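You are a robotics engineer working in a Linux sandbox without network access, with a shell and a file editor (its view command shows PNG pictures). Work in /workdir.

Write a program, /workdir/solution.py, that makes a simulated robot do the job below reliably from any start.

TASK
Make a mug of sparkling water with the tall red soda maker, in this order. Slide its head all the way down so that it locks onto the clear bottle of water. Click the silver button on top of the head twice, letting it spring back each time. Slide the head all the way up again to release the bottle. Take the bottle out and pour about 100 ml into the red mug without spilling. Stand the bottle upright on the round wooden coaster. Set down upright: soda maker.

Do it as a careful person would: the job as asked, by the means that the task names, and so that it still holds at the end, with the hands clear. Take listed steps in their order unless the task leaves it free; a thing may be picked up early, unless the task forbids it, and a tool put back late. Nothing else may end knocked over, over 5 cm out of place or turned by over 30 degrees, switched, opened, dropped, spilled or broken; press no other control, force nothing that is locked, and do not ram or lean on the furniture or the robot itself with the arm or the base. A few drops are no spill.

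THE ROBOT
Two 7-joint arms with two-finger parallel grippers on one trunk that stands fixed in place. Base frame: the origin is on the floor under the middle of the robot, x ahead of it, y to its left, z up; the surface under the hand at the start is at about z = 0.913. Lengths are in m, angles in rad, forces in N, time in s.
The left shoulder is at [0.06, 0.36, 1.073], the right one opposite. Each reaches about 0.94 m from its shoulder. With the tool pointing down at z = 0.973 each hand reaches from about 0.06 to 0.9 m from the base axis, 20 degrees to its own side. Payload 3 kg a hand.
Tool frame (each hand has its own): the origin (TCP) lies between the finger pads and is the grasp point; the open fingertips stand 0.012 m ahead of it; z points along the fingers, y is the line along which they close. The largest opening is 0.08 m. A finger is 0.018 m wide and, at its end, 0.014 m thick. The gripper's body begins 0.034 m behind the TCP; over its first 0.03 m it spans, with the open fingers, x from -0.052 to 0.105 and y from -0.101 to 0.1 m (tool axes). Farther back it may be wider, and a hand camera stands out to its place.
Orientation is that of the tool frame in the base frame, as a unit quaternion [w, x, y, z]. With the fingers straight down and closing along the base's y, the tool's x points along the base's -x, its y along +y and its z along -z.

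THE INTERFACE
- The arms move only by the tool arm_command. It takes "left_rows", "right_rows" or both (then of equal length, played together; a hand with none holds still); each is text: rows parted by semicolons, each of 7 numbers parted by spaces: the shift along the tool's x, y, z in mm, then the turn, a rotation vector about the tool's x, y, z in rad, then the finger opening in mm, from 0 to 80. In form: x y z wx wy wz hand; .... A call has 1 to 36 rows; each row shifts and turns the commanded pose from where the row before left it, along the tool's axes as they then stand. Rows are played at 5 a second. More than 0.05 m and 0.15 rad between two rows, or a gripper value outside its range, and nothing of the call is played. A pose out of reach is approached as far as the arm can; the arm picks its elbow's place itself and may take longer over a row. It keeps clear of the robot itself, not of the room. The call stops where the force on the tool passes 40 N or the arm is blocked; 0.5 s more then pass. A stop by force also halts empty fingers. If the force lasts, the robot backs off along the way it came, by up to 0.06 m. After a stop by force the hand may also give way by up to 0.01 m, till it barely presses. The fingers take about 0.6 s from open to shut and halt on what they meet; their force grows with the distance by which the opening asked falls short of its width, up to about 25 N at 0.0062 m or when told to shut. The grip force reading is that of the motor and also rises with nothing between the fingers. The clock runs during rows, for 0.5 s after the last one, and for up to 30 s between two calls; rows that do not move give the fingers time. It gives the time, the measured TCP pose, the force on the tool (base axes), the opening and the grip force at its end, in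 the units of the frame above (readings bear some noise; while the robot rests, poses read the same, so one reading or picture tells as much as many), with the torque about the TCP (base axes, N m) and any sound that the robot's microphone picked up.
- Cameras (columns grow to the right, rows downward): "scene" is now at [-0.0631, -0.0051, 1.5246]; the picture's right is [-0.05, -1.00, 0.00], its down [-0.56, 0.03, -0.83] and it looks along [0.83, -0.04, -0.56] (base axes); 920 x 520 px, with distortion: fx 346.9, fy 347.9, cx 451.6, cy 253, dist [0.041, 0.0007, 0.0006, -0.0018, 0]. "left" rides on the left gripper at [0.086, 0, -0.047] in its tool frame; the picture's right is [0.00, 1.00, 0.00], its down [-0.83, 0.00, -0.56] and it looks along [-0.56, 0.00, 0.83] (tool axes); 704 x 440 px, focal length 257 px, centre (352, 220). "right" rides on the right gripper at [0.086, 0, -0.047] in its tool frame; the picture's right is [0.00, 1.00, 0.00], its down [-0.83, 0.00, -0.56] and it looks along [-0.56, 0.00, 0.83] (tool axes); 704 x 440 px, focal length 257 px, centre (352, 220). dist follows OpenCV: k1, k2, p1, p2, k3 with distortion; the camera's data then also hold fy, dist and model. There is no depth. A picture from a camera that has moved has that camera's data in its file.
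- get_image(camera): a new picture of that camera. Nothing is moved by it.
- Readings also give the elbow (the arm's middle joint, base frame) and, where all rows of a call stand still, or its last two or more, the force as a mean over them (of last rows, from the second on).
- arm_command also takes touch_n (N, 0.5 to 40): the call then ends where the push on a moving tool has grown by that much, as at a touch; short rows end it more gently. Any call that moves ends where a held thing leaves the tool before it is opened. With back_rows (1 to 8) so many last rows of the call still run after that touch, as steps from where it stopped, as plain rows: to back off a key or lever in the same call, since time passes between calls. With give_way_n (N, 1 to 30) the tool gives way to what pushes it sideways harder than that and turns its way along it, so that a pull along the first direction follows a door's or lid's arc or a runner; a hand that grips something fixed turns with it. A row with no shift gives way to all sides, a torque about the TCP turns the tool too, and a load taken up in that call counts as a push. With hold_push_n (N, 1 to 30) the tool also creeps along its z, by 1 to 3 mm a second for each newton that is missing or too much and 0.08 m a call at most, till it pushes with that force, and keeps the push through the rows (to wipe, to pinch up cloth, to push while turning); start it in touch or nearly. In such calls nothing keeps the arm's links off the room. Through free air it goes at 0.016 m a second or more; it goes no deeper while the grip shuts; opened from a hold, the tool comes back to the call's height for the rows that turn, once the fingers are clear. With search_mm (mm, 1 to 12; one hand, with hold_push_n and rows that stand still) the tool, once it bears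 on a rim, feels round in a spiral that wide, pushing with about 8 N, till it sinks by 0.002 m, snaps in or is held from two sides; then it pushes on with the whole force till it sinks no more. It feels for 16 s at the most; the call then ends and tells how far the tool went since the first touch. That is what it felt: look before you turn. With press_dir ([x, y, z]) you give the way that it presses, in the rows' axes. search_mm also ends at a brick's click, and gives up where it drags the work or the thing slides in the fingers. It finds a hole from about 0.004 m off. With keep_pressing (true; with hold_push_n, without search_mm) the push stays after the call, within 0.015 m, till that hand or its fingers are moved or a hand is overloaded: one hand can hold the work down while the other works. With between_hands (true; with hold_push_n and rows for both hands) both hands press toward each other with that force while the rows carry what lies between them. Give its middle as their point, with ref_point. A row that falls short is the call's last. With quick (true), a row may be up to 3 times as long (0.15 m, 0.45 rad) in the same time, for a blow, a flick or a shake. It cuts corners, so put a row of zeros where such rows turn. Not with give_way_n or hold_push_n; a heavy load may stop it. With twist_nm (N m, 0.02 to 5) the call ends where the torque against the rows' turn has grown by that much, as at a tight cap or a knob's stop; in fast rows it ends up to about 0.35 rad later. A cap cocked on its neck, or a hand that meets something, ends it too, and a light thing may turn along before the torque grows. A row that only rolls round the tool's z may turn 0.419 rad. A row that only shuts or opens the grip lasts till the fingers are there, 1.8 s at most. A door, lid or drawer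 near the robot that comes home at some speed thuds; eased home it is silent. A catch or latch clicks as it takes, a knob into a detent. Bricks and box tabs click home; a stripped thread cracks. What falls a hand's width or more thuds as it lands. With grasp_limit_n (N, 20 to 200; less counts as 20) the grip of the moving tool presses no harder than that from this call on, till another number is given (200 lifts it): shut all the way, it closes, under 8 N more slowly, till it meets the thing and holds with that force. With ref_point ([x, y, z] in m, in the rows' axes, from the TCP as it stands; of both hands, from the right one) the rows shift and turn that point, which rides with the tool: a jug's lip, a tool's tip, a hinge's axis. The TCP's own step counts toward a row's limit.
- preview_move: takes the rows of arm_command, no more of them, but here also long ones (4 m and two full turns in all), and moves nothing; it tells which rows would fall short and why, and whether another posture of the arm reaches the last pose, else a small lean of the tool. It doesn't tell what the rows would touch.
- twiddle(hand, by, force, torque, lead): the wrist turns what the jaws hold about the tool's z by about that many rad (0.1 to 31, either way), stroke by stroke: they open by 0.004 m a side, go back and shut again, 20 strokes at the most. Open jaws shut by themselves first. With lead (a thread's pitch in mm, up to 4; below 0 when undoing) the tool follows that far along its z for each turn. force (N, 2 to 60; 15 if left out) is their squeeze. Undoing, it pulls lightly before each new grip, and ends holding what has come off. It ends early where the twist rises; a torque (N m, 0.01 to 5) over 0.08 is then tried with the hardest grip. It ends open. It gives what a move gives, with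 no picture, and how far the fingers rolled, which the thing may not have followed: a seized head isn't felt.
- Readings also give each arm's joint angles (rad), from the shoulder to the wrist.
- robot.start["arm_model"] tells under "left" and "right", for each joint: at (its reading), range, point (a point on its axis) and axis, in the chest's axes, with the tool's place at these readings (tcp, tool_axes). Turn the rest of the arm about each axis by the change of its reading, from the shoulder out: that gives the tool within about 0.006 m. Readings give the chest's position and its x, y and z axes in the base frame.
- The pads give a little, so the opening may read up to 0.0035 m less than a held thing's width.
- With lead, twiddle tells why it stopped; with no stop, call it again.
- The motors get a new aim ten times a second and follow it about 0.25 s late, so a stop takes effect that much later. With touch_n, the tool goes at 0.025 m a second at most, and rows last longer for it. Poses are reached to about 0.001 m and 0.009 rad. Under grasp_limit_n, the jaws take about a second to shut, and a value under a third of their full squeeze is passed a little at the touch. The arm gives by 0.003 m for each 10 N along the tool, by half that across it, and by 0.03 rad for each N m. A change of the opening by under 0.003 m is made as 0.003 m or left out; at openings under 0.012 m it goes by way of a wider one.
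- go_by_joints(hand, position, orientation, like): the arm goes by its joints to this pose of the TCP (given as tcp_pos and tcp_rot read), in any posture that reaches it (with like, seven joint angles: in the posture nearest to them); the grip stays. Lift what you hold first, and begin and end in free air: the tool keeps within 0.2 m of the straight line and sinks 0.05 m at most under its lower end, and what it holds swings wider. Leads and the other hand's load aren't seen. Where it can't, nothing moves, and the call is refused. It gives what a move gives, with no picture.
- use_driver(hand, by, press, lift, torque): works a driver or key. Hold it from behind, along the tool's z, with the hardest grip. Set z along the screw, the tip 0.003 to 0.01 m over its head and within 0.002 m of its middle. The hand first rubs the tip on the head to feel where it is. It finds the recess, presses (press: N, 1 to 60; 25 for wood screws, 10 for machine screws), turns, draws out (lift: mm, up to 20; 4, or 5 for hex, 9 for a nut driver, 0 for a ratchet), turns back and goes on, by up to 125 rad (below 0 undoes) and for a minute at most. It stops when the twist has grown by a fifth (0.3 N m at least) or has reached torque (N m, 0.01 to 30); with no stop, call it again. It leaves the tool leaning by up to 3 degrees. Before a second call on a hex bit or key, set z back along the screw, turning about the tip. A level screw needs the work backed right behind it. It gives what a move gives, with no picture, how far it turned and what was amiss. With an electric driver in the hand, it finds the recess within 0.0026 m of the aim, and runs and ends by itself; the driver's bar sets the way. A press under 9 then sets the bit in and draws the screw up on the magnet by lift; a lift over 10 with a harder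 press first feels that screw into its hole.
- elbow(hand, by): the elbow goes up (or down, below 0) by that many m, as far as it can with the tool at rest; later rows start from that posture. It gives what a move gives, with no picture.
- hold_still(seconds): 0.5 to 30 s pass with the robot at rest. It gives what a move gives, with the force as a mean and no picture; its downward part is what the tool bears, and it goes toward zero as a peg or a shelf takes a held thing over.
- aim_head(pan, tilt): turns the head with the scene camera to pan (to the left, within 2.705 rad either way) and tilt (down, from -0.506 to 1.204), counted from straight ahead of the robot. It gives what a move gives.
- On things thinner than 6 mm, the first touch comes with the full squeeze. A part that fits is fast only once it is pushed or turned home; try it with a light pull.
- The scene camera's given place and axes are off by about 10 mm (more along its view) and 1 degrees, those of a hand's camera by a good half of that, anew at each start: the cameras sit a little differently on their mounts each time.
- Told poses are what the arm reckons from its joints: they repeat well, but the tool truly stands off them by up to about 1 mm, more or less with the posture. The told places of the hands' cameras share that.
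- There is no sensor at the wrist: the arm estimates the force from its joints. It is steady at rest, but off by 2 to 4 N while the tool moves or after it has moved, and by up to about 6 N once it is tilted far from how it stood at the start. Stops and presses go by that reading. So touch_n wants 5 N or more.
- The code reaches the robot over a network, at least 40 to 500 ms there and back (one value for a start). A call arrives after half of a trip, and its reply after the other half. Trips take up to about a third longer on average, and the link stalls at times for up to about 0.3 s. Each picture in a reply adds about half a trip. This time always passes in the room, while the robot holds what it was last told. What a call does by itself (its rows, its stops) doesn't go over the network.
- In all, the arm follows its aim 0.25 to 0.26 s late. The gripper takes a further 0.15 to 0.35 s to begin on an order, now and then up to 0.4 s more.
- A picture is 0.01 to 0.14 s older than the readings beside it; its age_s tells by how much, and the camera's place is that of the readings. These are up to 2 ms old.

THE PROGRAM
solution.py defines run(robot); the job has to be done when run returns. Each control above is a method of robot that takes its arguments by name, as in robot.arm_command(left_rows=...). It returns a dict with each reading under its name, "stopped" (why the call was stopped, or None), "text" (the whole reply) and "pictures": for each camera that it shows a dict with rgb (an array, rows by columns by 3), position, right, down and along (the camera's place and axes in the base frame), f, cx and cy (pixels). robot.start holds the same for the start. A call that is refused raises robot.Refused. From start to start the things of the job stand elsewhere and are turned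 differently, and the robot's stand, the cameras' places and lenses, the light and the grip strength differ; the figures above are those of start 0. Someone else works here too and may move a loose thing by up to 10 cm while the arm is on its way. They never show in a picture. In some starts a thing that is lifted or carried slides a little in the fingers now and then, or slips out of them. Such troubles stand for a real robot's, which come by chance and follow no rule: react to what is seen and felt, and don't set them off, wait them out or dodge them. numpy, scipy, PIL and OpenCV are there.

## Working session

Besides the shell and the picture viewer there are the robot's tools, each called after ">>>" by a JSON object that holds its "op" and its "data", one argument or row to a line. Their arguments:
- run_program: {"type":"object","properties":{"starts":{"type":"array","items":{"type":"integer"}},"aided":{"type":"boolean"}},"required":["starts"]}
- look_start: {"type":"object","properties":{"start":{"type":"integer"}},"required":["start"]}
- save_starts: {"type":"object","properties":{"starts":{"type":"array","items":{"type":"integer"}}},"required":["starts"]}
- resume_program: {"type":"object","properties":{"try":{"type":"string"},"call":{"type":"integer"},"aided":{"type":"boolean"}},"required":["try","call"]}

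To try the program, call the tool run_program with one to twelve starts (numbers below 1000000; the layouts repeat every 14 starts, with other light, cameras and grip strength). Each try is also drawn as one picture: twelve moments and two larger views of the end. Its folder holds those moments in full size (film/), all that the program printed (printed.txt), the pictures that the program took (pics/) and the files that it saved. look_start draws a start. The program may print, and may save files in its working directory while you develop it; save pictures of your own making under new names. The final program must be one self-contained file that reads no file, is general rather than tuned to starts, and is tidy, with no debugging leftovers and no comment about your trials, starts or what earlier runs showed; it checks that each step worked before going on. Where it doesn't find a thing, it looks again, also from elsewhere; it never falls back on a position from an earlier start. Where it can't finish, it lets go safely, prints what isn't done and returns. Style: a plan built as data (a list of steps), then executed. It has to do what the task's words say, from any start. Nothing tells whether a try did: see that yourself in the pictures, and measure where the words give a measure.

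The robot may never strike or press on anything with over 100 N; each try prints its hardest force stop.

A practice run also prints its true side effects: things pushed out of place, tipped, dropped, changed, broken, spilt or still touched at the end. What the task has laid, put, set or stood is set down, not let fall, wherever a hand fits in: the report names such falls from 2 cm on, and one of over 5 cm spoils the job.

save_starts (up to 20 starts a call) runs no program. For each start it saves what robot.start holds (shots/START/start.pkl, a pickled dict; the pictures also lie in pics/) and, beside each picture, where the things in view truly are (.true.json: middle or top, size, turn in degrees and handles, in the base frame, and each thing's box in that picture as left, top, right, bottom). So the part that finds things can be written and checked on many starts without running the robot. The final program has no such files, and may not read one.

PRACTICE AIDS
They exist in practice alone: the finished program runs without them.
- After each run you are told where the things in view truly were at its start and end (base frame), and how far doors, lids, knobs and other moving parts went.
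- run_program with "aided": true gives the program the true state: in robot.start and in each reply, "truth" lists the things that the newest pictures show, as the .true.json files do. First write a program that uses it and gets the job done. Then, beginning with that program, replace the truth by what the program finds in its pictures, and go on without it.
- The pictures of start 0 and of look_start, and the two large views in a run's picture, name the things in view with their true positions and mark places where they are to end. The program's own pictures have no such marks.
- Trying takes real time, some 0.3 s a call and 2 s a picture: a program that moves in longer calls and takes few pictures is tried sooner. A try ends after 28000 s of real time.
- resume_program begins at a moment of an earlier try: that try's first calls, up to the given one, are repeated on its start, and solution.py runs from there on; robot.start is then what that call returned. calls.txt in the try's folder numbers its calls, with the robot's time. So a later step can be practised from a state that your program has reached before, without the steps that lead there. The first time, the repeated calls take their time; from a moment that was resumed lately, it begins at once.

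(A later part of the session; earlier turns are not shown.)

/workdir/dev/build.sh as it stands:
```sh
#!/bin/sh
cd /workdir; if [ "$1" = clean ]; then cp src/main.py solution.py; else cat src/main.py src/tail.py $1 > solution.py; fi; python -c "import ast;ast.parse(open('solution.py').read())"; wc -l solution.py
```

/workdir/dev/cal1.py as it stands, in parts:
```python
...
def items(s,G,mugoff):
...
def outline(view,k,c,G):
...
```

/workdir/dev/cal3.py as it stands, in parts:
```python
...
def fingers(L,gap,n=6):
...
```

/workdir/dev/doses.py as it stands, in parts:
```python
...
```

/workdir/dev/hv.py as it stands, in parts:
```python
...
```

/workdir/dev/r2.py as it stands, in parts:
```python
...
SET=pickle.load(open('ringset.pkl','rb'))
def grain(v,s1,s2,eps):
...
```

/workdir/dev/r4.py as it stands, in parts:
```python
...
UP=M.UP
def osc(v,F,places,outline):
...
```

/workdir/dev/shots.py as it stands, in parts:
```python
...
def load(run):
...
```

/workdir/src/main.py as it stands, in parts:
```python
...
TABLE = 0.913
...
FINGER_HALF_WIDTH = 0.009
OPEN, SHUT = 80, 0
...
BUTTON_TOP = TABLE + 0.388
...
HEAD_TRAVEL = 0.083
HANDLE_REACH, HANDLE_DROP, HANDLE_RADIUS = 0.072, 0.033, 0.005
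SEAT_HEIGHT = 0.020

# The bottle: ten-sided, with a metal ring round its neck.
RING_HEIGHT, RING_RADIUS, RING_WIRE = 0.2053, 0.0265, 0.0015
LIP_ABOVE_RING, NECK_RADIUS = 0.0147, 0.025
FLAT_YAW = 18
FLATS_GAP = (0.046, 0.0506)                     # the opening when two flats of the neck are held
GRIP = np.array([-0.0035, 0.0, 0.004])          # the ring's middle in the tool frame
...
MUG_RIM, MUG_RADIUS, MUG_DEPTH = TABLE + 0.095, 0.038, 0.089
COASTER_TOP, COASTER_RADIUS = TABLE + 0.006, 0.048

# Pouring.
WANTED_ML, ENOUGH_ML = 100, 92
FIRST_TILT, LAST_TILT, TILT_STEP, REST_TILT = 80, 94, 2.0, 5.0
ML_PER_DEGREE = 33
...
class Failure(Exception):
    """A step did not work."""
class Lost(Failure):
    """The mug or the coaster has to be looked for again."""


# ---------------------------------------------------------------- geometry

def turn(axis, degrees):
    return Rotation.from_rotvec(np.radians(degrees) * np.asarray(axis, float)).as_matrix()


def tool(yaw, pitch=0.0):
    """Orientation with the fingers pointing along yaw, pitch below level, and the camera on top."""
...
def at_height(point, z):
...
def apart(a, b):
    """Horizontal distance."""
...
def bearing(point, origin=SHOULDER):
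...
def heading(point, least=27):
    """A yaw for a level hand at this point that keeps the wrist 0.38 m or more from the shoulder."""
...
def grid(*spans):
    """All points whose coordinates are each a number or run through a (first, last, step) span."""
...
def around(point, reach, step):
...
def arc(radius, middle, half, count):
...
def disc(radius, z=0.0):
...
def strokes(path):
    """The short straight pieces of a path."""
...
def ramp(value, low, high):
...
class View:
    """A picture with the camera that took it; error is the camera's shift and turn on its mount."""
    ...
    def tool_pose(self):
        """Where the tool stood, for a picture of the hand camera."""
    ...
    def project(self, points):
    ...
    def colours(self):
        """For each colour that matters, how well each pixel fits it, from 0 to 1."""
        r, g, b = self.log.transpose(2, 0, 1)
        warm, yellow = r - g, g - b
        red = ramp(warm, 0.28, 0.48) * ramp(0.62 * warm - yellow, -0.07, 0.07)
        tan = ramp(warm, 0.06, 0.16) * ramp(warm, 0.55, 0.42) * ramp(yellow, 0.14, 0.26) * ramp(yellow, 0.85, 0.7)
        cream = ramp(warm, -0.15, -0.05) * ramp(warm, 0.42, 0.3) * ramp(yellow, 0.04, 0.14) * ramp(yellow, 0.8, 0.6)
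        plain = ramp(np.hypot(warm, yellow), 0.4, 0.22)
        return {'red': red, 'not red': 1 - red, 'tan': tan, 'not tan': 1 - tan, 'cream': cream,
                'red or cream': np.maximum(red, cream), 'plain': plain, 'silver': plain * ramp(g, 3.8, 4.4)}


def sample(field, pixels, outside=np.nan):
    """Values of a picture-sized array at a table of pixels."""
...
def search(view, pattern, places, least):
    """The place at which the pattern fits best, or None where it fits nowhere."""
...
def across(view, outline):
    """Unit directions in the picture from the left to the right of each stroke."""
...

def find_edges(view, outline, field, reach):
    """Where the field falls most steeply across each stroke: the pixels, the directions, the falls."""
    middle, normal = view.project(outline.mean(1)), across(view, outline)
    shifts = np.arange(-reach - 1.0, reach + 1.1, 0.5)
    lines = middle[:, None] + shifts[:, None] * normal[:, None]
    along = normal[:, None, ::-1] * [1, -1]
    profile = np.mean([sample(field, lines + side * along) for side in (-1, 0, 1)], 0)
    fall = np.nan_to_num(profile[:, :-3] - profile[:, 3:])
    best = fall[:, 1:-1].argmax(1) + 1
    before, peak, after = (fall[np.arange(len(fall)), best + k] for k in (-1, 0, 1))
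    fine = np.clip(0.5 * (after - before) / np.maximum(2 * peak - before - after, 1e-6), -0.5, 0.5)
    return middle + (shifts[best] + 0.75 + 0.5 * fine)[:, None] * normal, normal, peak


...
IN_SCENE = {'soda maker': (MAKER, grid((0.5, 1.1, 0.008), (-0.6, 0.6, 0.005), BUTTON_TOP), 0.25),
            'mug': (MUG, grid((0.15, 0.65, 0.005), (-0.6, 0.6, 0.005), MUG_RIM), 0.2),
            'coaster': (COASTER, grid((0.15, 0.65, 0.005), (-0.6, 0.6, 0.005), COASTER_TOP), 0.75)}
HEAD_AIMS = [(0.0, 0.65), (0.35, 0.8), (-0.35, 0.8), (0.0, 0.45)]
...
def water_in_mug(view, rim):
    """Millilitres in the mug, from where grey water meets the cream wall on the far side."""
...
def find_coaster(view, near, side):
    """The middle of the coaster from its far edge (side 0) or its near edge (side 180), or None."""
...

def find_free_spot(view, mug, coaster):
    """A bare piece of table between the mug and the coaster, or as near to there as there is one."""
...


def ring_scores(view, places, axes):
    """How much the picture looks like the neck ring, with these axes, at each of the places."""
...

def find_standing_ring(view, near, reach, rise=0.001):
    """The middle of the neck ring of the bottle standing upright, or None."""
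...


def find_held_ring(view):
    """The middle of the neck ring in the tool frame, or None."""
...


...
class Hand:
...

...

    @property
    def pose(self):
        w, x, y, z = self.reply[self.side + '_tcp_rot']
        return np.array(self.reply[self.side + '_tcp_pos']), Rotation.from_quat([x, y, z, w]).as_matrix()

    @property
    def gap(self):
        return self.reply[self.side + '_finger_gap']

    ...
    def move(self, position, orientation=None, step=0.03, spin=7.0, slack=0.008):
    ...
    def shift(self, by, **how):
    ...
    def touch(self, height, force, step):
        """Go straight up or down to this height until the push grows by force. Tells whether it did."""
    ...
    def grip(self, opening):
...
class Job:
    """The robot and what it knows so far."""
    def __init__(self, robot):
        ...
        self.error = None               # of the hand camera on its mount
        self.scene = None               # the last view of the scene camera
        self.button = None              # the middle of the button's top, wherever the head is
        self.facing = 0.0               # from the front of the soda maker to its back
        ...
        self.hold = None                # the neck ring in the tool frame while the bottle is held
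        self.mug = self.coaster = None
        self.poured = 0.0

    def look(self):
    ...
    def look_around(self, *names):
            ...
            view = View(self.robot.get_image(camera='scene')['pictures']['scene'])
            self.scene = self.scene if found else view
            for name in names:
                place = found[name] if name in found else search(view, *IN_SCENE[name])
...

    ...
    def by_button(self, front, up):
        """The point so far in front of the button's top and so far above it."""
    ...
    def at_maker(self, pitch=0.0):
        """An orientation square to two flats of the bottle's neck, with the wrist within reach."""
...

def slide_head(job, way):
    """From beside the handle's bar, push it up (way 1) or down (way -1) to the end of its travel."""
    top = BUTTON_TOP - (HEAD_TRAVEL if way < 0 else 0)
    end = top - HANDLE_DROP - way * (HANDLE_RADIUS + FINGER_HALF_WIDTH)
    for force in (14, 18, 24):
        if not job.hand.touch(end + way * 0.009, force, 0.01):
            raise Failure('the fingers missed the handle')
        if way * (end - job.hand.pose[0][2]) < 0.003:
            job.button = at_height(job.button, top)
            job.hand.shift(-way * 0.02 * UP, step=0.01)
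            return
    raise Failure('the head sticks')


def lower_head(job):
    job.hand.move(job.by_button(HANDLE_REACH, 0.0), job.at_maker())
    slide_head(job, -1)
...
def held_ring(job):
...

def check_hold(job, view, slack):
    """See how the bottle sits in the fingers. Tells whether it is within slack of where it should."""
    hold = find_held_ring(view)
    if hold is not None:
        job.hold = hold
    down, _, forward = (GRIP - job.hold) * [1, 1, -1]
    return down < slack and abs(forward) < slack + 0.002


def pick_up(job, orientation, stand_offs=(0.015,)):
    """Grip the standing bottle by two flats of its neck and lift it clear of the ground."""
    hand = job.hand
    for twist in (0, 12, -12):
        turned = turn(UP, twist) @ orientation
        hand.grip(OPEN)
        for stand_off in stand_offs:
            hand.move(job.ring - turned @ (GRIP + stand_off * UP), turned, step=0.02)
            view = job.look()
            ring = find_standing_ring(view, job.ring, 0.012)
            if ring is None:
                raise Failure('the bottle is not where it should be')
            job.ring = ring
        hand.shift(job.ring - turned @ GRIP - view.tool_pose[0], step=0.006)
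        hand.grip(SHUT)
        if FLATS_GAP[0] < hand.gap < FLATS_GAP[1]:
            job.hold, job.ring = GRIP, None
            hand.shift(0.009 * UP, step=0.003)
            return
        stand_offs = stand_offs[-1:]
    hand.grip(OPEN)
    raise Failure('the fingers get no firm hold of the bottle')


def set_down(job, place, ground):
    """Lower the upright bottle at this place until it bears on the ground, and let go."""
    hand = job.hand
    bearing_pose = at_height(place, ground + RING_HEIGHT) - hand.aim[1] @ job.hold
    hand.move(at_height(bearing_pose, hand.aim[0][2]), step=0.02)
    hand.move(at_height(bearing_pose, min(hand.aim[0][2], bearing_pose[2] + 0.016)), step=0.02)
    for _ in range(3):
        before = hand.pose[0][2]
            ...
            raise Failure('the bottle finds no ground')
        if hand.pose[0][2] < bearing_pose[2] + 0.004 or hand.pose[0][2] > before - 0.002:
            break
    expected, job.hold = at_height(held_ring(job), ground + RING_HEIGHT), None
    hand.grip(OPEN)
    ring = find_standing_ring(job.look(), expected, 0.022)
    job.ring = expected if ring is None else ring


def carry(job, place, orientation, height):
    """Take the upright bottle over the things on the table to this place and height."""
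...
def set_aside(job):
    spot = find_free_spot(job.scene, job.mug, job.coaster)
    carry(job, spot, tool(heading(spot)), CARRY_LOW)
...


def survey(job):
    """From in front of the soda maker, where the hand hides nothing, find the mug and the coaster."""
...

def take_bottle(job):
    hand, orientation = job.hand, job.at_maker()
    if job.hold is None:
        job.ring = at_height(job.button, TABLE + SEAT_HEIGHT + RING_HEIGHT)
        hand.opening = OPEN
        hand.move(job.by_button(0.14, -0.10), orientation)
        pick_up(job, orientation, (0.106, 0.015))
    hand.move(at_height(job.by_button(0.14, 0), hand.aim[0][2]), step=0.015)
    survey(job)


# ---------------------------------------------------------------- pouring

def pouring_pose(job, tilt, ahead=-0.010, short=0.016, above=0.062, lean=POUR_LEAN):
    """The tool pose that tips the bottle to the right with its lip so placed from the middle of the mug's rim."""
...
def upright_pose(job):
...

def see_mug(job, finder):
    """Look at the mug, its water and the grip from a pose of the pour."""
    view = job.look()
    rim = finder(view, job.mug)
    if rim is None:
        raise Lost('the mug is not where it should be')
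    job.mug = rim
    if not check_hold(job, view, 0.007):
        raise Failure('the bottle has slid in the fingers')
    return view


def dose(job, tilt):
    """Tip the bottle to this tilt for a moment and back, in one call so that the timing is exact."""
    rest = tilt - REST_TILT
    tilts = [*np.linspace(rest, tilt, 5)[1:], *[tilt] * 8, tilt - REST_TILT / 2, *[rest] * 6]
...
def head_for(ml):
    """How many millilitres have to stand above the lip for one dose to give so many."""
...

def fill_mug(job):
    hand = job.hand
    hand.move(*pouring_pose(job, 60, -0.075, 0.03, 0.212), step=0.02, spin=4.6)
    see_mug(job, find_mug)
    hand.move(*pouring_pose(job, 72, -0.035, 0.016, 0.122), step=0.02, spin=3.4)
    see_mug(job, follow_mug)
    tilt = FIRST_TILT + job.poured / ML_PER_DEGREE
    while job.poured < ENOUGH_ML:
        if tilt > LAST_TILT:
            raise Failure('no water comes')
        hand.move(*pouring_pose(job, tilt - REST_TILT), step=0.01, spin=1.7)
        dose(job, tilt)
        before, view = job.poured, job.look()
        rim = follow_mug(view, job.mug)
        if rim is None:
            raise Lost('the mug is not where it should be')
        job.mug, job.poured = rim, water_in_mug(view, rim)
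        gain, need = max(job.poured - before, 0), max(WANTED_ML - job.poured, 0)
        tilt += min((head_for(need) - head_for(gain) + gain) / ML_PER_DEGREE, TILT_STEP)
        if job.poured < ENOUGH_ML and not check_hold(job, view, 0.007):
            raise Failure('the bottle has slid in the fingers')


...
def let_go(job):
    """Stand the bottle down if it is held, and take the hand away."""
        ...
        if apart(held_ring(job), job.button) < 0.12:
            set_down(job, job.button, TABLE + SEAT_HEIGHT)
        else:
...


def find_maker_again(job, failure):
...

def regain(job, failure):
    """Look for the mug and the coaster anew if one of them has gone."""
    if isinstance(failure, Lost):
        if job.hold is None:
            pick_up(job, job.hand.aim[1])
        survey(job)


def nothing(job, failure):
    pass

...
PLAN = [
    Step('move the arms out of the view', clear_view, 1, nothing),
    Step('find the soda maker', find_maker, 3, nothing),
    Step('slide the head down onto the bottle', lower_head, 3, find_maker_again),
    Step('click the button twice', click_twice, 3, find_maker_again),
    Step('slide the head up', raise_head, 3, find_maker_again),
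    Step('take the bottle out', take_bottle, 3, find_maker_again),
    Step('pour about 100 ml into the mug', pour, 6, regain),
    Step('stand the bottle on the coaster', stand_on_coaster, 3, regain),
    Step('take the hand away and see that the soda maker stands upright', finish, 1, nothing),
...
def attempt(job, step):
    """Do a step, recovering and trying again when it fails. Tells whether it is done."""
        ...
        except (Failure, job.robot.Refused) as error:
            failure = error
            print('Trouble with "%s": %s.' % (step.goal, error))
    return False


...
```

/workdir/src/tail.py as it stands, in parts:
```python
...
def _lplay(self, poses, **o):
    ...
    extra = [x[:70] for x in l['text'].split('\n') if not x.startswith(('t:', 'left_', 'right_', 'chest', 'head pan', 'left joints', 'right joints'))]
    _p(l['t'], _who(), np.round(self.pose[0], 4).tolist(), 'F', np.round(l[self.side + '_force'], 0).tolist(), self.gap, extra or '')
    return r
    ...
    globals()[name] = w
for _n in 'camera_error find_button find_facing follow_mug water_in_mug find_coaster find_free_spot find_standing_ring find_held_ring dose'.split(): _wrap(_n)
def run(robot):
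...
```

```bash
cd /workdir/dev; cat > r5.py <<'EOF'
from r4 import *
RING=M.strokes(M.arc(M.RING_RADIUS,0,180,61))
def band(v,F,places,axes):
    "orientation agreement on both edges of the wire"
    mid=places.mean(0); o=RING@axes.T; line=mid+o.mean(1)
    wire=np.cross(o[:,1]-o[:,0],line-v.origin); wire*=M.RING_WIRE/np.linalg.norm(wire,axis=1,keepdims=True)
    return (osc(v,F,places,o+wire[:,None])+osc(v,F,places,o-wire[:,None]))/2
def one(i):
    name,p,e,kind,r=SET[i]; v=M.View(p,e); F=grain(v,0.7,1.2,0.02); pos,R=v.tool_pose
    if kind=='near':
        P=r+M.grid((-0.02,0.02,0.001),(-0.02,0.02,0.001),0.0)
        return P-r,M.ring_scores(v,P,np.eye(3)),band(v,F,P,np.eye(3))
    H=M.GRIP+M.grid((-0.018,0.003,0.001),0.0,(-0.008,0.016,0.001)); A=[R@M.turn(M.Y,q)@M.turn(UP,s)@M.tool(0) for q in(-3,0,3,6) for s in(-5,0)]
    x=(R.T@(r-pos))[0]+0.0953 if r is not None else M.GRIP[0]+{'34:88':-.006,'34:107':.001,'34:110':.001,'34:112':.001}.get(name,-0.001)
    return (H-[x,0,M.GRIP[2]]),np.max([M.ring_scores(v,pos+H@R.T,a) for a in A],0),np.max([band(v,F,pos+H@R.T,a) for a in A],0),x-M.GRIP[0]
if __name__=='__main__':
    with Pool(2) as pool:
      for kind in('near','held'):
        idx=[i for i,s in enumerate(SET) if s[3]==kind]; O=pool.map(one,idx); print(kind,len(idx))
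        if kind=='held': print(' true slides',sorted(set(round(o[3]*1000) for o in O)))
        for nm,f in dict(old=lambda o:o[1],new=lambda o:o[2],both=lambda o:o[1]+o[2]).items():
            d=(lambda P:M.apart(P,0)) if kind=='near' else (lambda P:np.abs(P[:,0]))
            R=np.array([(f(o)[d(o[0])<0.0035].max(),f(o)[d(o[0])>0.008].max(),d(o[0])[f(o).argmax()]*1000) for o in O]); m=R[:,0]-R[:,1]
            print(' ',nm,'true min %.2f med %.2f | false max %.2f med %.2f | margin min %.2f p10 %.2f med %.2f | err'%(R[:,0].min(),np.median(R[:,0]),R[:,1].max(),np.median(R[:,1]),m.min(),np.percentile(m,10),np.median(m)),np.round(np.percentile(R[:,2],[50,90,100]),1),[(SET[idx[k]][0],round(R[k,2])) for k in np.argsort(-R[:,2])[:4]])
EOF
python r5.py
```

```text
near 46
  old true min 0.40 med 0.48 | false max 0.29 med 0.22 | margin min 0.17 p10 0.20 med 0.26 | err [0.  1.  1.4] [('19p:g15', 1), ('26p:open', 1), ('20p:g15', 1), ('19p:open', 1)]
  new true min 0.41 med 0.65 | false max 0.43 med 0.35 | margin min 0.10 p10 0.21 med 0.31 | err [0.  1.2 1.4] [('16p:g15', 1), ('19p:g15', 1), ('27p:open', 1), ('26p:open', 1)]
  both true min 0.84 med 1.13 | false max 0.65 med 0.51 | margin min 0.29 p10 0.49 med 0.63 | err [0.  1.  1.4] [('19p:g15', 1), ('26p:open', 1), ('20p:g15', 1), ('19p:open', 1)]
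held 99
 true slides [-16, -11, -10, -9, -6, -5, -4, -3, -2, -1, 0, 1, 2, 3]
  old true min 0.31 med 0.48 | false max 0.45 med 0.32 | margin min -0.00 p10 0.06 med 0.15 | err [ 0.9  2.6 11. ] [('34:76', 11), ('26p:stop', 8), ('26p:carry', 6), ('26p:t60', 5)]
  new true min 0.33 med 0.55 | false max 0.63 med 0.47 | margin min -0.04 p10 0.02 med 0.06 | err [ 1.7  4.6 16. ] [('21p:t72', 16), ('18p:stop', 9), ('18p:t60', 8), ('34:110', 8)]
  both true min 0.62 med 1.02 | false max 1.00 med 0.77 | margin min -0.00 p10 0.09 med 0.23 | err [ 0.9  2.5 19. ] [('34:110', 19), ('26p:stop', 7), ('26p:q83', 3), ('16p:q83', 3)]
```

```bash
cd /workdir; cp src/main.py dev/main_v1.py; python - <<'EOF'
import re
s=open('src/main.py').read()
def rep(a,b):
    global s
    assert s.count(a)==1,(s.count(a),a)
    s=s.replace(a,b)
def repdef(name,b):
    global s
    m=re.search(r'^def %s\(.*?(?=\n\n\n)'%name,s,re.S|re.M); assert m,name
    s=s[:m.start()]+b.strip('\n')+s[m.end():]

rep("""LIP_ABOVE_RING, NECK_RADIUS = 0.0147, 0.025
""","""LIP_ABOVE_RING, NECK_RADIUS, BODY_RADIUS = 0.0147, 0.025, 0.039
""")
rep("""COASTER_TOP, COASTER_RADIUS = TABLE + 0.006, 0.048
""","""COASTER_TOP, COASTER_RADIUS = TABLE + 0.006, 0.048
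GROUNDS = TABLE, COASTER_TOP, SEAT              # what the bottle may stand on
""")
rep("SEAT_HEIGHT = 0.020\n","SEAT = TABLE + 0.020\n")
rep("WANTED_ML, ENOUGH_ML = 100, 92","WANTED_ML, ENOUGH_ML = 100, 90")
rep('''    """The mug or the coaster has to be looked for again."""
''','''    """The mug or the coaster has to be looked for again."""


class Slid(Failure):
    """The bottle has to be gripped anew."""
''')
rep('''        plain = ramp(np.hypot(warm, yellow), 0.4, 0.22)
''','''        silver = ramp(np.hypot(warm, yellow), 0.4, 0.22) * ramp(g, 3.8, 4.4)
''')
rep("""'plain': plain, 'silver': plain * ramp(g, 3.8, 4.4)}
""","""'silver': silver}

    @cached_property
    def grain(self):
        \"\"\"For each pixel, the way across the edge that it lies on, as a vector of twice that angle.\"\"\"
        down, right = np.gradient(self.log, axis=(0, 1))
        moments = np.stack([right ** 2 - down ** 2, 2 * right * down, right ** 2 + down ** 2], -1).mean(2)
        moments = cv2.GaussianBlur(moments, (0, 0), 1.2)
        return moments[..., :2] / (moments[..., 2:] + 0.0005)
""")
rep('''def find_edges(''','''def traces(view, outline, places):
    """How well the picture's edges run along an outline, for each of the places at which it is laid."""
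    x, y = across(view, outline + places.mean(0)).T
    grain = sample(view.grain, view.project(places[:, None] + outline.mean(1)), 0.0)
    return (grain * np.stack([x * x - y * y, 2 * x * y], -1)).sum(-1).mean(1)


def find_edges(''')
repdef('find_free_spot','''
def find_free_spot(view, things):
    """A bare piece of table before the robot, as near to the middle of these things as is safe."""
    places = grid((0.28, 0.42, 0.01), (-0.3, 0.4, 0.01), TABLE)
    shade = sample(view.log, view.project(places[:, None] + np.concatenate([disc(0.075), disc(0.055)])))
    cost = np.mean(~(np.abs(shade - np.nanmedian(shade, axis=(0, 1))).max(2) < 0.55), 1)
    for thing in things:
        cost += apart(places, thing) ** 2 + 10 * np.maximum(0.13 - apart(places, thing), 0)
    return places[cost.argmin()]


def find_bottle(view, near):
    """Roughly, the neck ring of the bottle if its ring, water and foot are seen upright around near, or None."""
    best, found = 0.65, None
    for tile in around(near, 0.12, 0.03):
        away = bearing(tile, view.origin)
        ring = strokes(arc(RING_RADIUS, 0, 180, 41)) + RING_HEIGHT * UP
        water = strokes(arc(BODY_RADIUS - 0.001, away, 100, 17))
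        foot = strokes(arc(BODY_RADIUS, away + 180, 70, 13)) + 0.004 * UP
        for ground in GROUNDS:
            places = around(at_height(tile, ground), 0.014, 0.002)
            levels = [traces(view, water + level * UP, places) for level in np.arange(0.055, 0.105, 0.005)]
            score = (traces(view, ring, places) + np.max(levels, 0) + traces(view, foot, places)) / 3
            if score.max() > best:
                best, found = score.max(), places[score.argmax()] + RING_HEIGHT * UP
    return found
''')
repdef('find_standing_ring','''
def find_standing_ring(view, near):
    """The middle of the neck ring of the bottle that stands between the open fingers, or None."""
    places = np.concatenate([around(at_height(near, ground + RING_HEIGHT), 0.022, 0.001)
                             for ground in GROUNDS if abs(ground + RING_HEIGHT - near[2]) < 0.008])
    score = ring_scores(view, places, np.eye(3))
    return places[score.argmax()] if score.max() > 0.3 else None
''')
repdef('find_held_ring','''
def find_held_ring(view, last):
    """The middle of the neck ring in the tool frame; where the picture leaves a doubt, near to last."""
    position, orientation = view.tool_pose
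    holds = GRIP + grid((-0.018, 0.003, 0.001), 0.0, (-0.008, 0.016, 0.001))
    score = np.max([ring_scores(view, position + holds @ orientation.T,
                                orientation @ turn(Y, pitch) @ turn(UP, sag) @ tool(0))
                    for pitch in (-3, 0, 3, 6) for sag in (-5, 0)], 0)
    score -= 4 * np.linalg.norm(holds - last, axis=1)
    return holds[score.argmax()] if score.max() > 0.2 else last
''')
rep("""        self.scene = None               # the last view of the scene camera
""","""        self.scene = None               # the scene camera's last view of the table
""")
rep("""        self.mug = self.coaster = None
""","""        self.regrips = 0
        self.mug = self.coaster = None
""")
rep("""            self.scene = self.scene if found else view
""","""            if (pan, tilt) == HEAD_AIMS[0]:
                self.scene = view
""")
rep("""    @property
    def head_is_down(self):
        return self.button[2] < BUTTON_TOP - HEAD_TRAVEL / 2

""","")
repdef('slide_head','''
def slide_head(job, way):
    """From beside the handle's bar, push it up (way 1) or down (way -1) to the end of its travel."""
    hand = job.hand
    top = BUTTON_TOP - (HEAD_TRAVEL if way < 0 else 0)
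    end = top - HANDLE_DROP - way * (HANDLE_RADIUS + FINGER_HALF_WIDTH)
    for force in (14, 18, 24):
        hand.touch(end + way * 0.025, force, 0.01)
        short = way * (end - hand.pose[0][2])
        if short < 0.003:
            break
    hand.move(hand.pose[0] - way * 0.02 * UP, step=0.01)
    if not -0.008 < short < 0.003:
        raise Failure('the head sticks' if short > 0 else 'the fingers missed the handle')
    job.button = at_height(job.button, top)
''')
repdef('check_hold','''
def check_hold(job, view, slack):
    """See and feel how the bottle sits in the fingers. Tells whether it is within slack of where it should."""
    job.hold = find_held_ring(view, job.hold)
    down, _, forward = (GRIP - job.hold) * [1, 1, -1]
    return down < slack and abs(forward) < slack + 0.002 and job.hand.squeezes


def notice_slip(job):
    """If the fingers have shut on nothing, the bottle is somewhere below them."""
    if job.hold is not None and job.hand.gap < NECK_RADIUS:
        job.ring, job.hold = at_height(held_ring(job), SEAT + RING_HEIGHT), None


def sight_bottle(job, orientation):
    """Look at the standing bottle from a hand's length away, until it is seen straight ahead."""
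    for twist in (0, 0, 20, 0):
        turned = turn(UP, twist) @ orientation
        job.hand.move(job.ring - turned @ (GRIP + 0.10 * UP), turned, step=0.02, slack=0.04)
        view = job.look()
        ring = find_bottle(view, job.ring)
        if ring is not None and np.linalg.norm(ring - job.ring) < 0.01:
            return view
        job.ring = job.ring if ring is None else ring
    raise Failure('the bottle is not to be seen standing')


def grasp(job, orientation):
    """Shut the fingers on two flats of the neck of the bottle that stands just ahead of them."""
    hand = job.hand
    for twist in (0, 12, 24):
        turned = turn(UP, twist) @ orientation
        hand.move(job.ring - turned @ (GRIP + 0.015 * UP), turned, step=0.02)
        view = job.look()
        ring = find_standing_ring(view, job.ring)
        if ring is None:
            raise Failure('the bottle is not where it should be')
        job.ring = ring
        hand.shift(ring - turned @ GRIP - view.tool_pose[0], step=0.006)
        hand.grip(SHUT)
        if FLATS_GAP[0] < hand.gap < FLATS_GAP[1]:
            return
        hand.grip(OPEN)
    raise Failure('the fingers get no firm hold of the bottle')
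''')
repdef('pick_up','''
def pick_up(job):
    """Unless the bottle is held, take it by its neck and lift it clear of the ground."""
    if job.hold is not None:
        return
    orientation = job.at_maker() if apart(job.ring, job.button) < 0.2 else tool(heading(job.ring))
    job.hand.grip(OPEN)
    sight_bottle(job, orientation)
    for _ in range(3):
        grasp(job, orientation)
        ring, job.ring, job.hold = job.ring, None, GRIP
        job.hand.shift(0.009 * UP, step=0.003)
        if check_hold(job, job.look(), 0.005):
            return
        set_down(job, ring, ring[2] - RING_HEIGHT)
    raise Failure('the bottle does not come up with the fingers')
''')
rep("""        if hand.pose[0][2] < bearing_pose[2] + 0.004 or hand.pose[0][2] > before - 0.002:
            break
""","""        if not bearing_pose[2] + 0.004 < hand.pose[0][2] < before - 0.002 or hand.gap < NECK_RADIUS:
            break
""")
rep("find_standing_ring(job.look(), expected, 0.022)","find_standing_ring(job.look(), expected)")
rep("find_free_spot(job.scene, job.mug, job.coaster)","find_free_spot(job.scene, [thing for thing in (job.mug, job.coaster) if thing is not None])")
repdef('take_bottle','''
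def take_bottle(job):
    hand = job.hand
    if job.hold is None:
        job.ring = at_height(job.button, SEAT + RING_HEIGHT) if job.ring is None else job.ring
        hand.opening = OPEN
        hand.move(job.by_button(0.14, -0.10), job.at_maker())
        pick_up(job)
    hand.move(at_height(job.by_button(0.14, 0), hand.aim[0][2]), step=0.015)
    survey(job)
''')
rep('''    @property
    def gap(self):
        return self.reply[self.side + '_finger_gap']
''','''    @property
    def gap(self):
        return self.reply[self.side + '_finger_gap']

    @property
    def squeezes(self):
        return self.gap > NECK_RADIUS and self.reply[self.side + '_gripper_force'] > 8
''')
repdef('see_mug','''
def see_mug(job, finder):
    view = job.look()
    rim = finder(view, job.mug)
    if rim is None:
        raise Lost('the mug is not where it should be')
    job.mug = rim
    return view


def watch_grip(job, view, slack=0.007):
    """Ask for a new grip if the bottle has slid; after several, allow for the slide and go on."""
    if not check_hold(job, view, slack) and job.regrips < 4:
        raise Slid('the bottle has slid in the fingers')
''')
repdef('fill_mug','''
def fill_mug(job):
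    """Pour in doses, each sized by what the last one gave and by what is still missing."""
    hand = job.hand
    hand.move(*pouring_pose(job, 60, -0.075, 0.03, 0.212), step=0.02, spin=4.6)
    watch_grip(job, see_mug(job, find_mug))
    hand.move(*pouring_pose(job, 72, -0.035, 0.016, 0.122), step=0.02, spin=3.4)
    view = see_mug(job, follow_mug)
    tilt = FIRST_TILT + job.poured / ML_PER_DEGREE
    while job.poured < ENOUGH_ML:
        watch_grip(job, view)
        if tilt > LAST_TILT:
            raise Failure('no water comes')
        hand.move(*pouring_pose(job, tilt - REST_TILT), step=0.01, spin=1.7)
        dose(job, tilt)
        view = see_mug(job, follow_mug)
        before, job.poured = job.poured, water_in_mug(view, job.mug)
        gain, need = max(job.poured - before, 0), max(WANTED_ML - job.poured, 0)
        tilt += min((head_for(need) - head_for(gain) + gain) / ML_PER_DEGREE, TILT_STEP)
''')
rep("""    if job.hold is None:
        pick_up(job, hand.aim[1])
    for regrips in range(3):
        position, orientation = upright_pose(job)
        carry(job, position, orientation, position[2])
        if check_hold(job, job.look(), 0.004) or regrips == 2:
            break
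        set_aside(job)
        pick_up(job, hand.aim[1])
""","""    pick_up(job)
    position, orientation = upright_pose(job)
    carry(job, position, orientation, position[2])
    watch_grip(job, job.look(), 0.004)
""")
rep("""    if job.hold is None:
        pick_up(job, hand.aim[1])
    orientation = tool(heading(job.coaster))
""","""    pick_up(job)
    orientation = tool(heading(job.coaster))
""")
rep("""        if job.hold is None:
            pick_up(job, orientation)
        set_down(job, coaster, COASTER_TOP)
        hand.move(job.ring - orientation @ (GRIP + 0.10 * UP), step=0.02, slack=0.04)
        coaster = find_coaster(job.look(), job.coaster, 180)
""","""        pick_up(job)
        set_down(job, coaster, COASTER_TOP)
        coaster = find_coaster(sight_bottle(job, orientation), job.coaster, 180)
""")
rep("set_down(job, job.button, TABLE + SEAT_HEIGHT)","set_down(job, job.button, SEAT)")
repdef('regain','''
def regain(job, failure):
    """Look anew for a mug or a coaster that has gone, or stand the bottle down for a new grip."""
    if isinstance(failure, Lost):
        pick_up(job)
        survey(job)
    elif isinstance(failure, Slid):
        job.regrips += 1
        set_aside(job)
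''')
rep("take_bottle, 3,","take_bottle, 4,"); rep("pour, 6,","pour, 8,"); rep("stand_on_coaster, 3,","stand_on_coaster, 4,")
rep("""            failure = error
""","""            failure = error
            notice_slip(job)
""")
open('src/main.py','w').write(s)
EOF
sed -i 's/find_standing_ring find_held_ring/find_bottle find_standing_ring find_held_ring/' src/tail.py
sed -i "s/, self.gap, extra or '')/, self.gap, l[self.side + '_gripper_force'], extra or '')/" src/tail.py
grep -n "SEAT_HEIGHT" src/main.py; python -m pyflakes src/main.py 2>/dev/null; cd dev; cat > r6.py <<'EOF'
from r2 import *
def one(i):
    name,p,e,kind,r=SET[i]; v=M.View(p,e); t=time.time()
    if kind=='far': f=M.find_bottle(v,r+[0.023,-0.031,0.009])
    elif kind=='near':
        g=min(M.GROUNDS,key=lambda g:abs(g+M.RING_HEIGHT-r[2])); f=M.find_standing_ring(v,M.at_height(r+[.0043,-.0061,0],g+M.RING_HEIGHT))
    else:
        pos,R=v.tool_pose; x=(R.T@(r-pos))[0]+0.0953 if r is not None else M.GRIP[0]+{'34:88':-.006,'34:107':.001,'34:110':.001,'34:112':.001}.get(name,-0.001)
        return name,round((x-M.GRIP[0])*1000),round((M.find_held_ring(v,M.GRIP)-M.GRIP)[0]*1000)
    return name,None if f is None else np.round((f-r)*1000).astype(int).tolist(),round(time.time()-t,1)
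if __name__=='__main__':
    with Pool(2) as pool:
        for kind in('far','near'):
            O=pool.map(one,[i for i,s in enumerate(SET) if s[3]==kind]); print(kind,O[0][2],'s',[(o[0],o[1]) for o in O if o[1] is None or max(map(abs,o[1]))>2])
        O=pool.map(one,[i for i,s in enumerate(SET) if s[3]=='held']); print([o for o in O if abs(o[1]-o[2])>3], sum(o[1]<-4 for o in O))
EOF
python r6.py
```

```text
far 1.8 s [('16:57', [3, -1, 0]), ('31:56', [3, 1, 0]), ('32:57', [3, 1, 0]), ('34:58', [3, -1, 0]), ('35:57', [3, -1, 0]), ('37:114', [3, 1, 0]), ('39:67', [3, -1, 0]), ('16p:g110', [3, 1, 0]), ('19p:g110', [3, 3, 0]), ('19p:b100', [3, 1, 0]), ('20p:g110', [3, -1, 0]), ('24p:g110', [3, 1, 0]), ('25p:g110', [3, -1, 0]), ('26p:b100', [3, 1, 0]), ('27p:g110', [5, 1, 0]), ('27p:b100', [3, 1, 0])]
near 0.1 s []
[('26p:t60', -10, -5), ('26p:t72', -10, -1), ('26p:stop', -11, -3)] 24
```

```bash
cd /workdir; sed -i 's/places = grid((0.28, 0.42, 0.01), (-0.3, 0.4, 0.01), TABLE)/places = grid((0.28, 0.42, 0.01), (-0.3, 0.25, 0.01), TABLE)/; s/cost += apart(places, thing) \*\* 2 + 10/cost += 3 * apart(places, thing) ** 2 + 10/' src/main.py; cd dev; cat > fs.py <<'EOF'
from hv import *
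import glob
for run in ['019_start16']+[f'020_start{s}' for s in (29,31,32,33,34,35,36,37,38,39)]:
    v=M.View(geo.load(sorted(glob.glob(f'/workdir/runs/{run}/pics/*_scene.png'))[2]))
    m,c=[M.search(v,*M.IN_SCENE[k]) for k in('mug','coaster')]
    f=M.find_free_spot(v,[m,c]); print(run,np.round(m[:2],2),np.round(c[:2],2),np.round(f[:2],2),'%.2f %.2f'%(M.apart(f,m),M.apart(f,c)),np.round(M.find_free_spot(v,[])[:2],2))
EOF
python fs.py; cd ..; dev/build.sh
```

```text
019_start16 [ 0.25 -0.18] [0.41 0.31] [0.33 0.06] 0.26 0.26 [ 0.28 -0.08]
020_start29 [ 0.28 -0.18] [0.41 0.25] [0.35 0.03] 0.22 0.22 [ 0.28 -0.06]
020_start31 [0.42 0.06] [0.44 0.31] [0.38 0.19] 0.14 0.13 [ 0.28 -0.3 ]
020_start32 [ 0.33 -0.32] [0.35 0.08] [ 0.34 -0.12] 0.21 0.20 [ 0.29 -0.21]
020_start33 [ 0.33 -0.23] [ 0.26 -0.02] [ 0.36 -0.11] 0.13 0.13 [0.28 0.1 ]
020_start34 [ 0.41 -0.3 ] [0.39 0.16] [ 0.4  -0.07] 0.24 0.23 [ 0.28 -0.28]
020_start35 [ 0.3  -0.14] [0.34 0.15] [0.32 0.01] 0.15 0.15 [ 0.28 -0.3 ]
020_start36 [ 0.26 -0.1 ] [0.3  0.36] [0.28 0.13] 0.24 0.23 [ 0.28 -0.3 ]
020_start37 [ 0.46 -0.11] [0.3  0.11] [0.39 0.01] 0.14 0.13 [ 0.28 -0.3 ]
020_start38 [ 0.29 -0.27] [0.37 0.23] [ 0.33 -0.02] 0.25 0.25 [ 0.28 -0.14]
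020_start39 [ 0.33 -0.3 ] [0.41 0.06] [ 0.37 -0.12] 0.19 0.18 [ 0.28 -0.18]
1001 solution.py
```

>>> {"op": "run_program", "data": {
  "starts": [29,32,28]
}}

```text
start 29: the program ran to its end; ended at 202 s after 135 calls; force stops 0; side effects: none; picture: runs/022_start29/film.png
truly, at the start (base frame, m): soda maker head middle [0.786, -0.07, 1.266], slid to 0.0 (shut 0.0, open 0.083); soda maker button middle [0.78, -0.07, 1.297], slid to -0.0 (shut 0.0, open 0.004); soda maker bottle middle [0.78, -0.07, 1.043], turned -90.0 degrees; mug middle [0.295, -0.211, 0.961], turned -58.0 degrees; coaster middle [0.412, 0.222, 0.916], turned 157.0 degrees
truly, at the end (base frame, m): soda maker head middle [0.786, -0.07, 1.266], slid to 0.0 (shut 0.0, open 0.083); soda maker button middle [0.78, -0.07, 1.297], slid to -0.0 (shut 0.0, open 0.004); soda maker bottle middle [0.412, 0.222, 1.029], turned -51.0 degrees; mug middle [0.295, -0.211, 0.961], turned -58.0 degrees; coaster middle [0.412, 0.222, 0.916], turned 157.0 degrees; citrus press lever middle [0.822, 0.16, 1.316], turned to -75.0 degrees (shut -75.0, open 0.0)
truly, parts that move: soda maker head slides from 0 (shut) to 83 (open) mm: 0 at the start, 0 to 83 on the way, 0 at the end; soda maker button slides from 0 (shut) to 4 (open) mm: -0 at the start, -0 to 4 on the way, -0 at the end; citrus press lever turns from -75 (shut) to 0 (open) degrees: -75 at the start, -75 to -75 on the way, -75 at the end; coffee mill crank turns from 0 (shut) to 360 (open) degrees: -0 at the start, -0 to -0 on the way, -0 at the end; waffle iron switch turns from 0 (shut) to 38 (open) degrees: 0 at the start, 0 to 0 on the way, 0 at the end; waffle iron lid turns from 0 (shut) to 100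 (open) degrees: -0 at the start, -0 to -0 on the way, -0 at the end
Trouble with "pour about 100 ml into the mug": the bottle has slid in the fingers.
The mug holds about 103 ml.
Done.

start 32: the program ran to its end; ended at 207 s after 136 calls; force stops 0; side effects: none; picture: runs/022_start32/film.png
truly, at the start (base frame, m): soda maker head middle [0.836, -0.02, 1.266], slid to 0.0 (shut 0.0, open 0.083); soda maker button middle [0.83, -0.02, 1.297], slid to -0.0 (shut 0.0, open 0.004); soda maker bottle middle [0.83, -0.02, 1.043], turned -90.0 degrees; mug middle [0.34, -0.337, 0.961], turned -67.0 degrees; coaster middle [0.363, 0.103, 0.916], turned -95.0 degrees
truly, at the end (base frame, m): soda maker head middle [0.836, -0.02, 1.266], slid to 0.0 (shut 0.0, open 0.083); soda maker button middle [0.83, -0.02, 1.297], slid to -0.0 (shut 0.0, open 0.004); soda maker bottle middle [0.364, 0.104, 1.029], turned -83.0 degrees; mug middle [0.34, -0.337, 0.961], turned -67.0 degrees; coaster middle [0.363, 0.103, 0.916], turned -95.0 degrees; citrus press lever middle [0.872, 0.21, 1.316], turned to -75.0 degrees (shut -75.0, open 0.0)
truly, parts that move: soda maker head slides from 0 (shut) to 83 (open) mm: 0 at the start, 0 to 83 on the way, 0 at the end; soda maker button slides from 0 (shut) to 4 (open) mm: -0 at the start, -0 to 3.5 on the way, -0 at the end; citrus press lever turns from -75 (shut) to 0 (open) degrees: -75 at the start, -75 to -75 on the way, -75 at the end; coffee mill crank turns from 0 (shut) to 360 (open) degrees: -0 at the start, -0 to -0 on the way, -0 at the end
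Trouble with "pour about 100 ml into the mug": the bottle has slid in the fingers.
The mug holds about 101 ml.
Done.

start 28: the program ran to its end; ended at 178 s after 95 calls; force stops 0; side effects: none; picture: runs/022_start28/film.png
truly, at the start (base frame, m): soda maker head middle [0.786, -0.17, 1.266], slid to 0.0 (shut 0.0, open 0.083); soda maker button middle [0.78, -0.17, 1.297], slid to -0.0 (shut 0.0, open 0.004); soda maker bottle middle [0.78, -0.17, 1.043], turned -90.0 degrees; mug middle [0.342, -0.189, 0.961], turned -87.0 degrees; coaster middle [0.415, 0.179, 0.916], turned -32.0 degrees; batter jug middle [0.541, 0.443, 0.973], turned -120.0 degrees; waffle iron lid middle [0.768, 0.36, 0.995], turned to -0.0 degrees (shut 0.0, open 100.0); waffle iron switch middle [0.634, 0.339, 0.935], turned to 0.0 degrees (shut 0.0, open 38.0); citrus press lever middle [0.822, 0.06, 1.316], turned to -75.0 degrees (shut -75.0, open 0.0); lemon half middle [0.54, 0.25, 0.931], turned -90.0 degrees; water filter tap middle [0.774, 0.63, 1.094], turned to -0.0 degrees (shut 0.0, open 38.0); waffle iron middle [0.772, 0.36, 0.945], turned -90.0 degrees; water glass middle [0.57, 0.6, 0.963], turned -90.0 degrees; orange half middle [0.56, 0.16, 0.931], turned -90.0 degrees; filter tank middle [0.883, 0.63, 1.158], turned -90.0 degrees
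truly, at the end (base frame, m): soda maker head middle [0.786, -0.17, 1.266], slid to 0.0 (shut 0.0, open 0.083); soda maker button middle [0.78, -0.17, 1.297], slid to -0.0 (shut 0.0, open 0.004); soda maker bottle middle [0.414, 0.18, 1.029], turned -31.0 degrees; mug middle [0.342, -0.189, 0.961], turned -87.0 degrees; coaster middle [0.415, 0.179, 0.916], turned -32.0 degrees; batter jug middle [0.541, 0.443, 0.973], turned -120.0 degrees; citrus press lever middle [0.822, 0.06, 1.316], turned to -75.0 degrees (shut -75.0, open 0.0)
truly, parts that move: soda maker head slides from 0 (shut) to 83 (open) mm: 0 at the start, 0 to 83 on the way, 0 at the end; soda maker button slides from 0 (shut) to 4 (open) mm: -0 at the start, -0 to 4 on the way, -0 at the end; waffle iron lid turns from 0 (shut) to 100 (open) degrees: -0 at the start, -0 to -0 on the way, -0 at the end; waffle iron switch turns from 0 (shut) to 38 (open) degrees: 0 at the start, 0 to 0 on the way, 0 at the end; citrus press lever turns from -75 (shut) to 0 (open) degrees: -75 at the start, -75 to -75 on the way, -75 at the end; water filter tap turns from 0 (shut) to 38 (open) degrees: -0 at the start, -0 to -0 on the way, -0 at the end; coffee mill crank turns from 0 (shut) to 360 (open) degrees: -0 at the start, -0 to -0 on the way, -0 at the end
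The mug holds about 96 ml.
Done.
```

```bash
cd /workdir/runs; for s in 29 32; do echo == $s; grep -A22 -m1 "grasp>grip" 022_start$s/log.txt | cut -c1-130; done; python ../dev/doses.py '022*'; grep slide_head 022_start28/log.txt | cut -c1-130
```

```text
== 29
75.1 take_bottle>pick_up>grasp>grip [0.7755, -0.0713, 1.1423] F [-2.0, -2.0, 3.0] 0.0493 24.9 
76.3 take_bottle>pick_up [0.7762, -0.0712, 1.1512] F [-1.0, -0.0, -3.0] 0.0493 24.8 
    find_held_ring [-0.0035, 0.0, 0.005] 0.2s 
79.4 take_bottle [0.6399, -0.0696, 1.1512] F [-1.0, -1.0, -1.0] 0.0493 25.3 
81.6 take_bottle>survey>carry [0.6412, -0.0695, 1.3283] F [-2.0, -2.0, -2.0] 0.0493 24.5 
82.5 take_bottle>survey>carry [0.641, -0.0695, 1.3282] F [-2.0, -1.0, -2.0] 0.0493 25.2 
87.5 pour>carry [0.305, -0.0612, 1.3278] F [-3.0, -2.0, 0.0] 0.0493 24.7 
88.7 pour>carry [0.3053, -0.0605, 1.262] F [-2.0, -1.0, 2.0] 0.0493 25.3 
    find_held_ring [-0.0105, 0.0, 0.005] 0.2s 
    find_free_spot [0.35, 0.03, 0.913] 0.0s 
91.2 regain>set_aside>carry [0.3504, 0.0284, 1.2617] F [-2.0, -2.0, -1.0] 0.0493 25.3 
92.1 regain>set_aside>carry [0.3502, 0.0283, 1.2487] F [-2.0, -0.0, 1.0] 0.0493 24.9 
92.9 regain>set_aside>set_down [0.3455, 0.0272, 1.2486] F [-0.0, -0.0, -3.0] 0.0493 24.8 
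94.7 regain>set_aside>set_down [0.3456, 0.0282, 1.1459] F [-2.0, -2.0, 0.0] 0.0493 24.8 
96.8 regain>set_aside>set_down>touch [0.3455, 0.0275, 1.1364] F [-2.0, 0.0, 0.0] 0.0493 25.3 ['stopped in row 7 (left hand): the f
97.9 regain>set_aside>set_down>touch [0.3451, 0.0274, 1.1365] F [-2.0, -0.0, 0.0] 0.0493 25.3 ['stopped in row 3 (left hand): the 
99.2 regain>set_aside>set_down>grip [0.3451, 0.0274, 1.1366] F [-2.0, -1.0, 4.0] 0.0801 0.0 
    find_standing_ring [0.346, 0.0295, 1.1183] 0.3s 
100.5 pour>pick_up>grip [0.3451, 0.0274, 1.1365] F [-2.0, -1.0, 4.0] 0.0801 0.2 
102.3 pour>pick_up>sight_bottle [0.2437, 0.0093, 1.1217] F [-1.0, -0.0, 5.0] 0.0801 0.0 
    find_bottle [0.346, 0.0295, 1.1183] 1.8s 
105.9 pour>pick_up>grasp [0.3275, 0.026, 1.1212] F [-2.0, -1.0, 5.0] 0.0801 0.0 
    find_standing_ring [0.346, 0.0295, 1.1183] 0.2s 
== 32
73.3 take_bottle>pick_up>grasp>grip [0.8284, -0.0209, 1.1417] F [-2.0, 0.0, -0.0] 0.05 28.1 
74.6 take_bottle>pick_up [0.8282, -0.0208, 1.1498] F [-0.0, 1.0, -6.0] 0.05 28.0 
    find_held_ring [-0.0025, 0.0, 0.002] 0.2s 
77.4 take_bottle [0.6914, -0.0219, 1.1514] F [1.0, 0.0, -5.0] 0.05 27.6 
79.7 take_bottle>survey>carry [0.6925, -0.0198, 1.3282] F [-0.0, -0.0, -6.0] 0.05 28.1 
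80.4 take_bottle>survey>carry [0.6923, -0.0209, 1.3285] F [-1.0, 0.0, -6.0] 0.05 27.7 
85.3 pour>carry [0.3548, -0.2069, 1.3302] F [0.0, 0.0, -7.0] 0.05 27.9 
86.4 pour>carry [0.3539, -0.2067, 1.2638] F [-2.0, -1.0, -5.0] 0.05 28.0 
    find_held_ring [-0.0025, 0.0, 0.002] 0.2s 
90.1 pour>fill_mug [0.2908, -0.2389, 1.2382] F [0.0, 0.0, -6.0] 0.05 27.7 
    follow_mug [0.334, -0.3234, 1.0093] 0.0s 
    find_held_ring [-0.0105, 0.0, 0.003] 0.1s 
92.0 pour>fill_mug [0.3177, -0.2807, 1.1558] F [-0.0, -0.0, -7.0] 0.05 28.0 
    follow_mug [0.3337, -0.3231, 1.0093] 0.0s 
    find_held_ring [-0.0095, 0.0, 0.003] 0.2s 
94.2 pour>fill_mug [0.3382, -0.2943, 1.0959] F [-0.0, 1.0, -6.0] 0.05 28.1 
98.5 pour>fill_mug>dose [0.3374, -0.2942, 1.096] F [-0.0, -1.0, -6.0] 0.05 27.6 
    dose None 0.0s 80.0
    follow_mug [0.334, -0.3231, 1.0091] 0.0s 
    water_in_mug 0.0 0.0s 
    find_held_ring [-0.0085, 0.0, 0.003] 0.2s 
99.8 pour>fill_mug [0.3384, -0.2947, 1.0957] F [-1.0, -0.0, -7.0] 0.05 28.1 
104.1 pour>fill_mug>dose [0.3382, -0.2947, 1.096] F [-0.0, -1.0, -6.0] 0.05 27.2 
022_start28 (1,-1) (-2,1) (-2,0). 80.0>0. 82.0>0. 84.0>31. 86.0>96 (-1,0) C[0.4143,0.1788,0.919] R[0.4145,0.1803,1.1243] C[0.4156,0.1795,0.919]
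022_start29 (0,1) (-7,1) ASIDE.. (-1,0) (-2,0) 80.0>0. 82.0>0. 84.0>24 (1,0) 86.0>81. 85.9>103 (-14,2) C[0.4111,0.2223,0.919] R[0.4229,0.2264,1.1243] C[0.4124,0.223,0.919] R[0.4229,0.2264,1.1243] (-2,1) R[0.412,0.2226,1.1243] C[0.4119,0.2235,0.919]
022_start32 (1,-2) (1,-2) (-7,-1) (-6,-1) 80.0>0 (-5,-1) 82.0>0 (-5,-1) 84.0>0 (-5,-1) 86.0>0 (-8,-1) ASIDE.. (-2,0) (-1,0) 80.0>0 (-1,0) 82.0>0 (-1,0) 84.0>33 (-1,0) 86.0>85 (-1,0) 85.7>101 (-1,0) C[0.3648,0.1039,0.919] R[0.3642,0.1036,1.1243] C[0.3646,0.1033,0.919]
36.2 lower_head>slide_head>touch [0.7074, -0.1693, 1.1989] F [2.0, 2.0, 2.0] 0.0 24.0 ['stopped in row 12 (left hand): the force o
37.7 lower_head>slide_head [0.7074, -0.1698, 1.2192] F [3.0, 2.0, -1.0] 0.0 24.3 
72.7 raise_head>slide_head>touch [0.7074, -0.1697, 1.2541] F [1.0, 2.0, -8.0] 0.0 24.3 ['stopped in row 11 (left hand): the force 
74.1 raise_head>slide_head [0.7074, -0.1699, 1.234] F [3.0, 2.0, 1.0] 0.0 24.2 
```

```bash
cd /workdir; grep -h -E "camera_error|find_facing" runs/020_start29/log.txt runs/020_start32/log.txt; grep find_button runs/020_start29/log.txt | tail -1;  grep find_button runs/020_start32/log.txt | tail -1
cat > dev/h_slip.py <<'EOF'

def run(robot):
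    job = Job(robot); job.hand.opening = SHUT; job.hold = GRIP
    if job.hand.pose[0][1] < -0.05: job.error, job.button = np.array(E29), np.array([0.7785, -0.0697, BUTTON_TOP])
    else: job.error, job.button = np.array(E32), np.array([0.8305, -0.0203, BUTTON_TOP])
    notice_slip(job); find_maker_again(job, None)
    for step in PLAN[5:]:
        if not attempt(job, step): print('failed', step.goal); let_go(job); return
EOF
for s in 29 32; do echo "E$s = $(grep camera_error runs/020_start$s/log.txt | sed 's/.*\[/[/; s/\].*/]/')" >> dev/h_slip.py; done; dev/build.sh dev/h_slip.py
```

```text
    camera_error [-0.0016, -0.0016, 0.0023, 0.001, -0.0063, 0.0053] 0.6s 
    find_facing 0.0 0.1s 
    find_facing 0.0 0.1s 
    camera_error [-0.0005, 0.006, -0.0071, 0.0105, 0.001, -0.0061] 0.6s 
    find_facing 0.0 0.1s 
    find_button [0.7789, -0.0695, 1.301] 0.0s 
    find_button [0.8314, -0.0206, 1.301] 0.0s 
1011 solution.py
```

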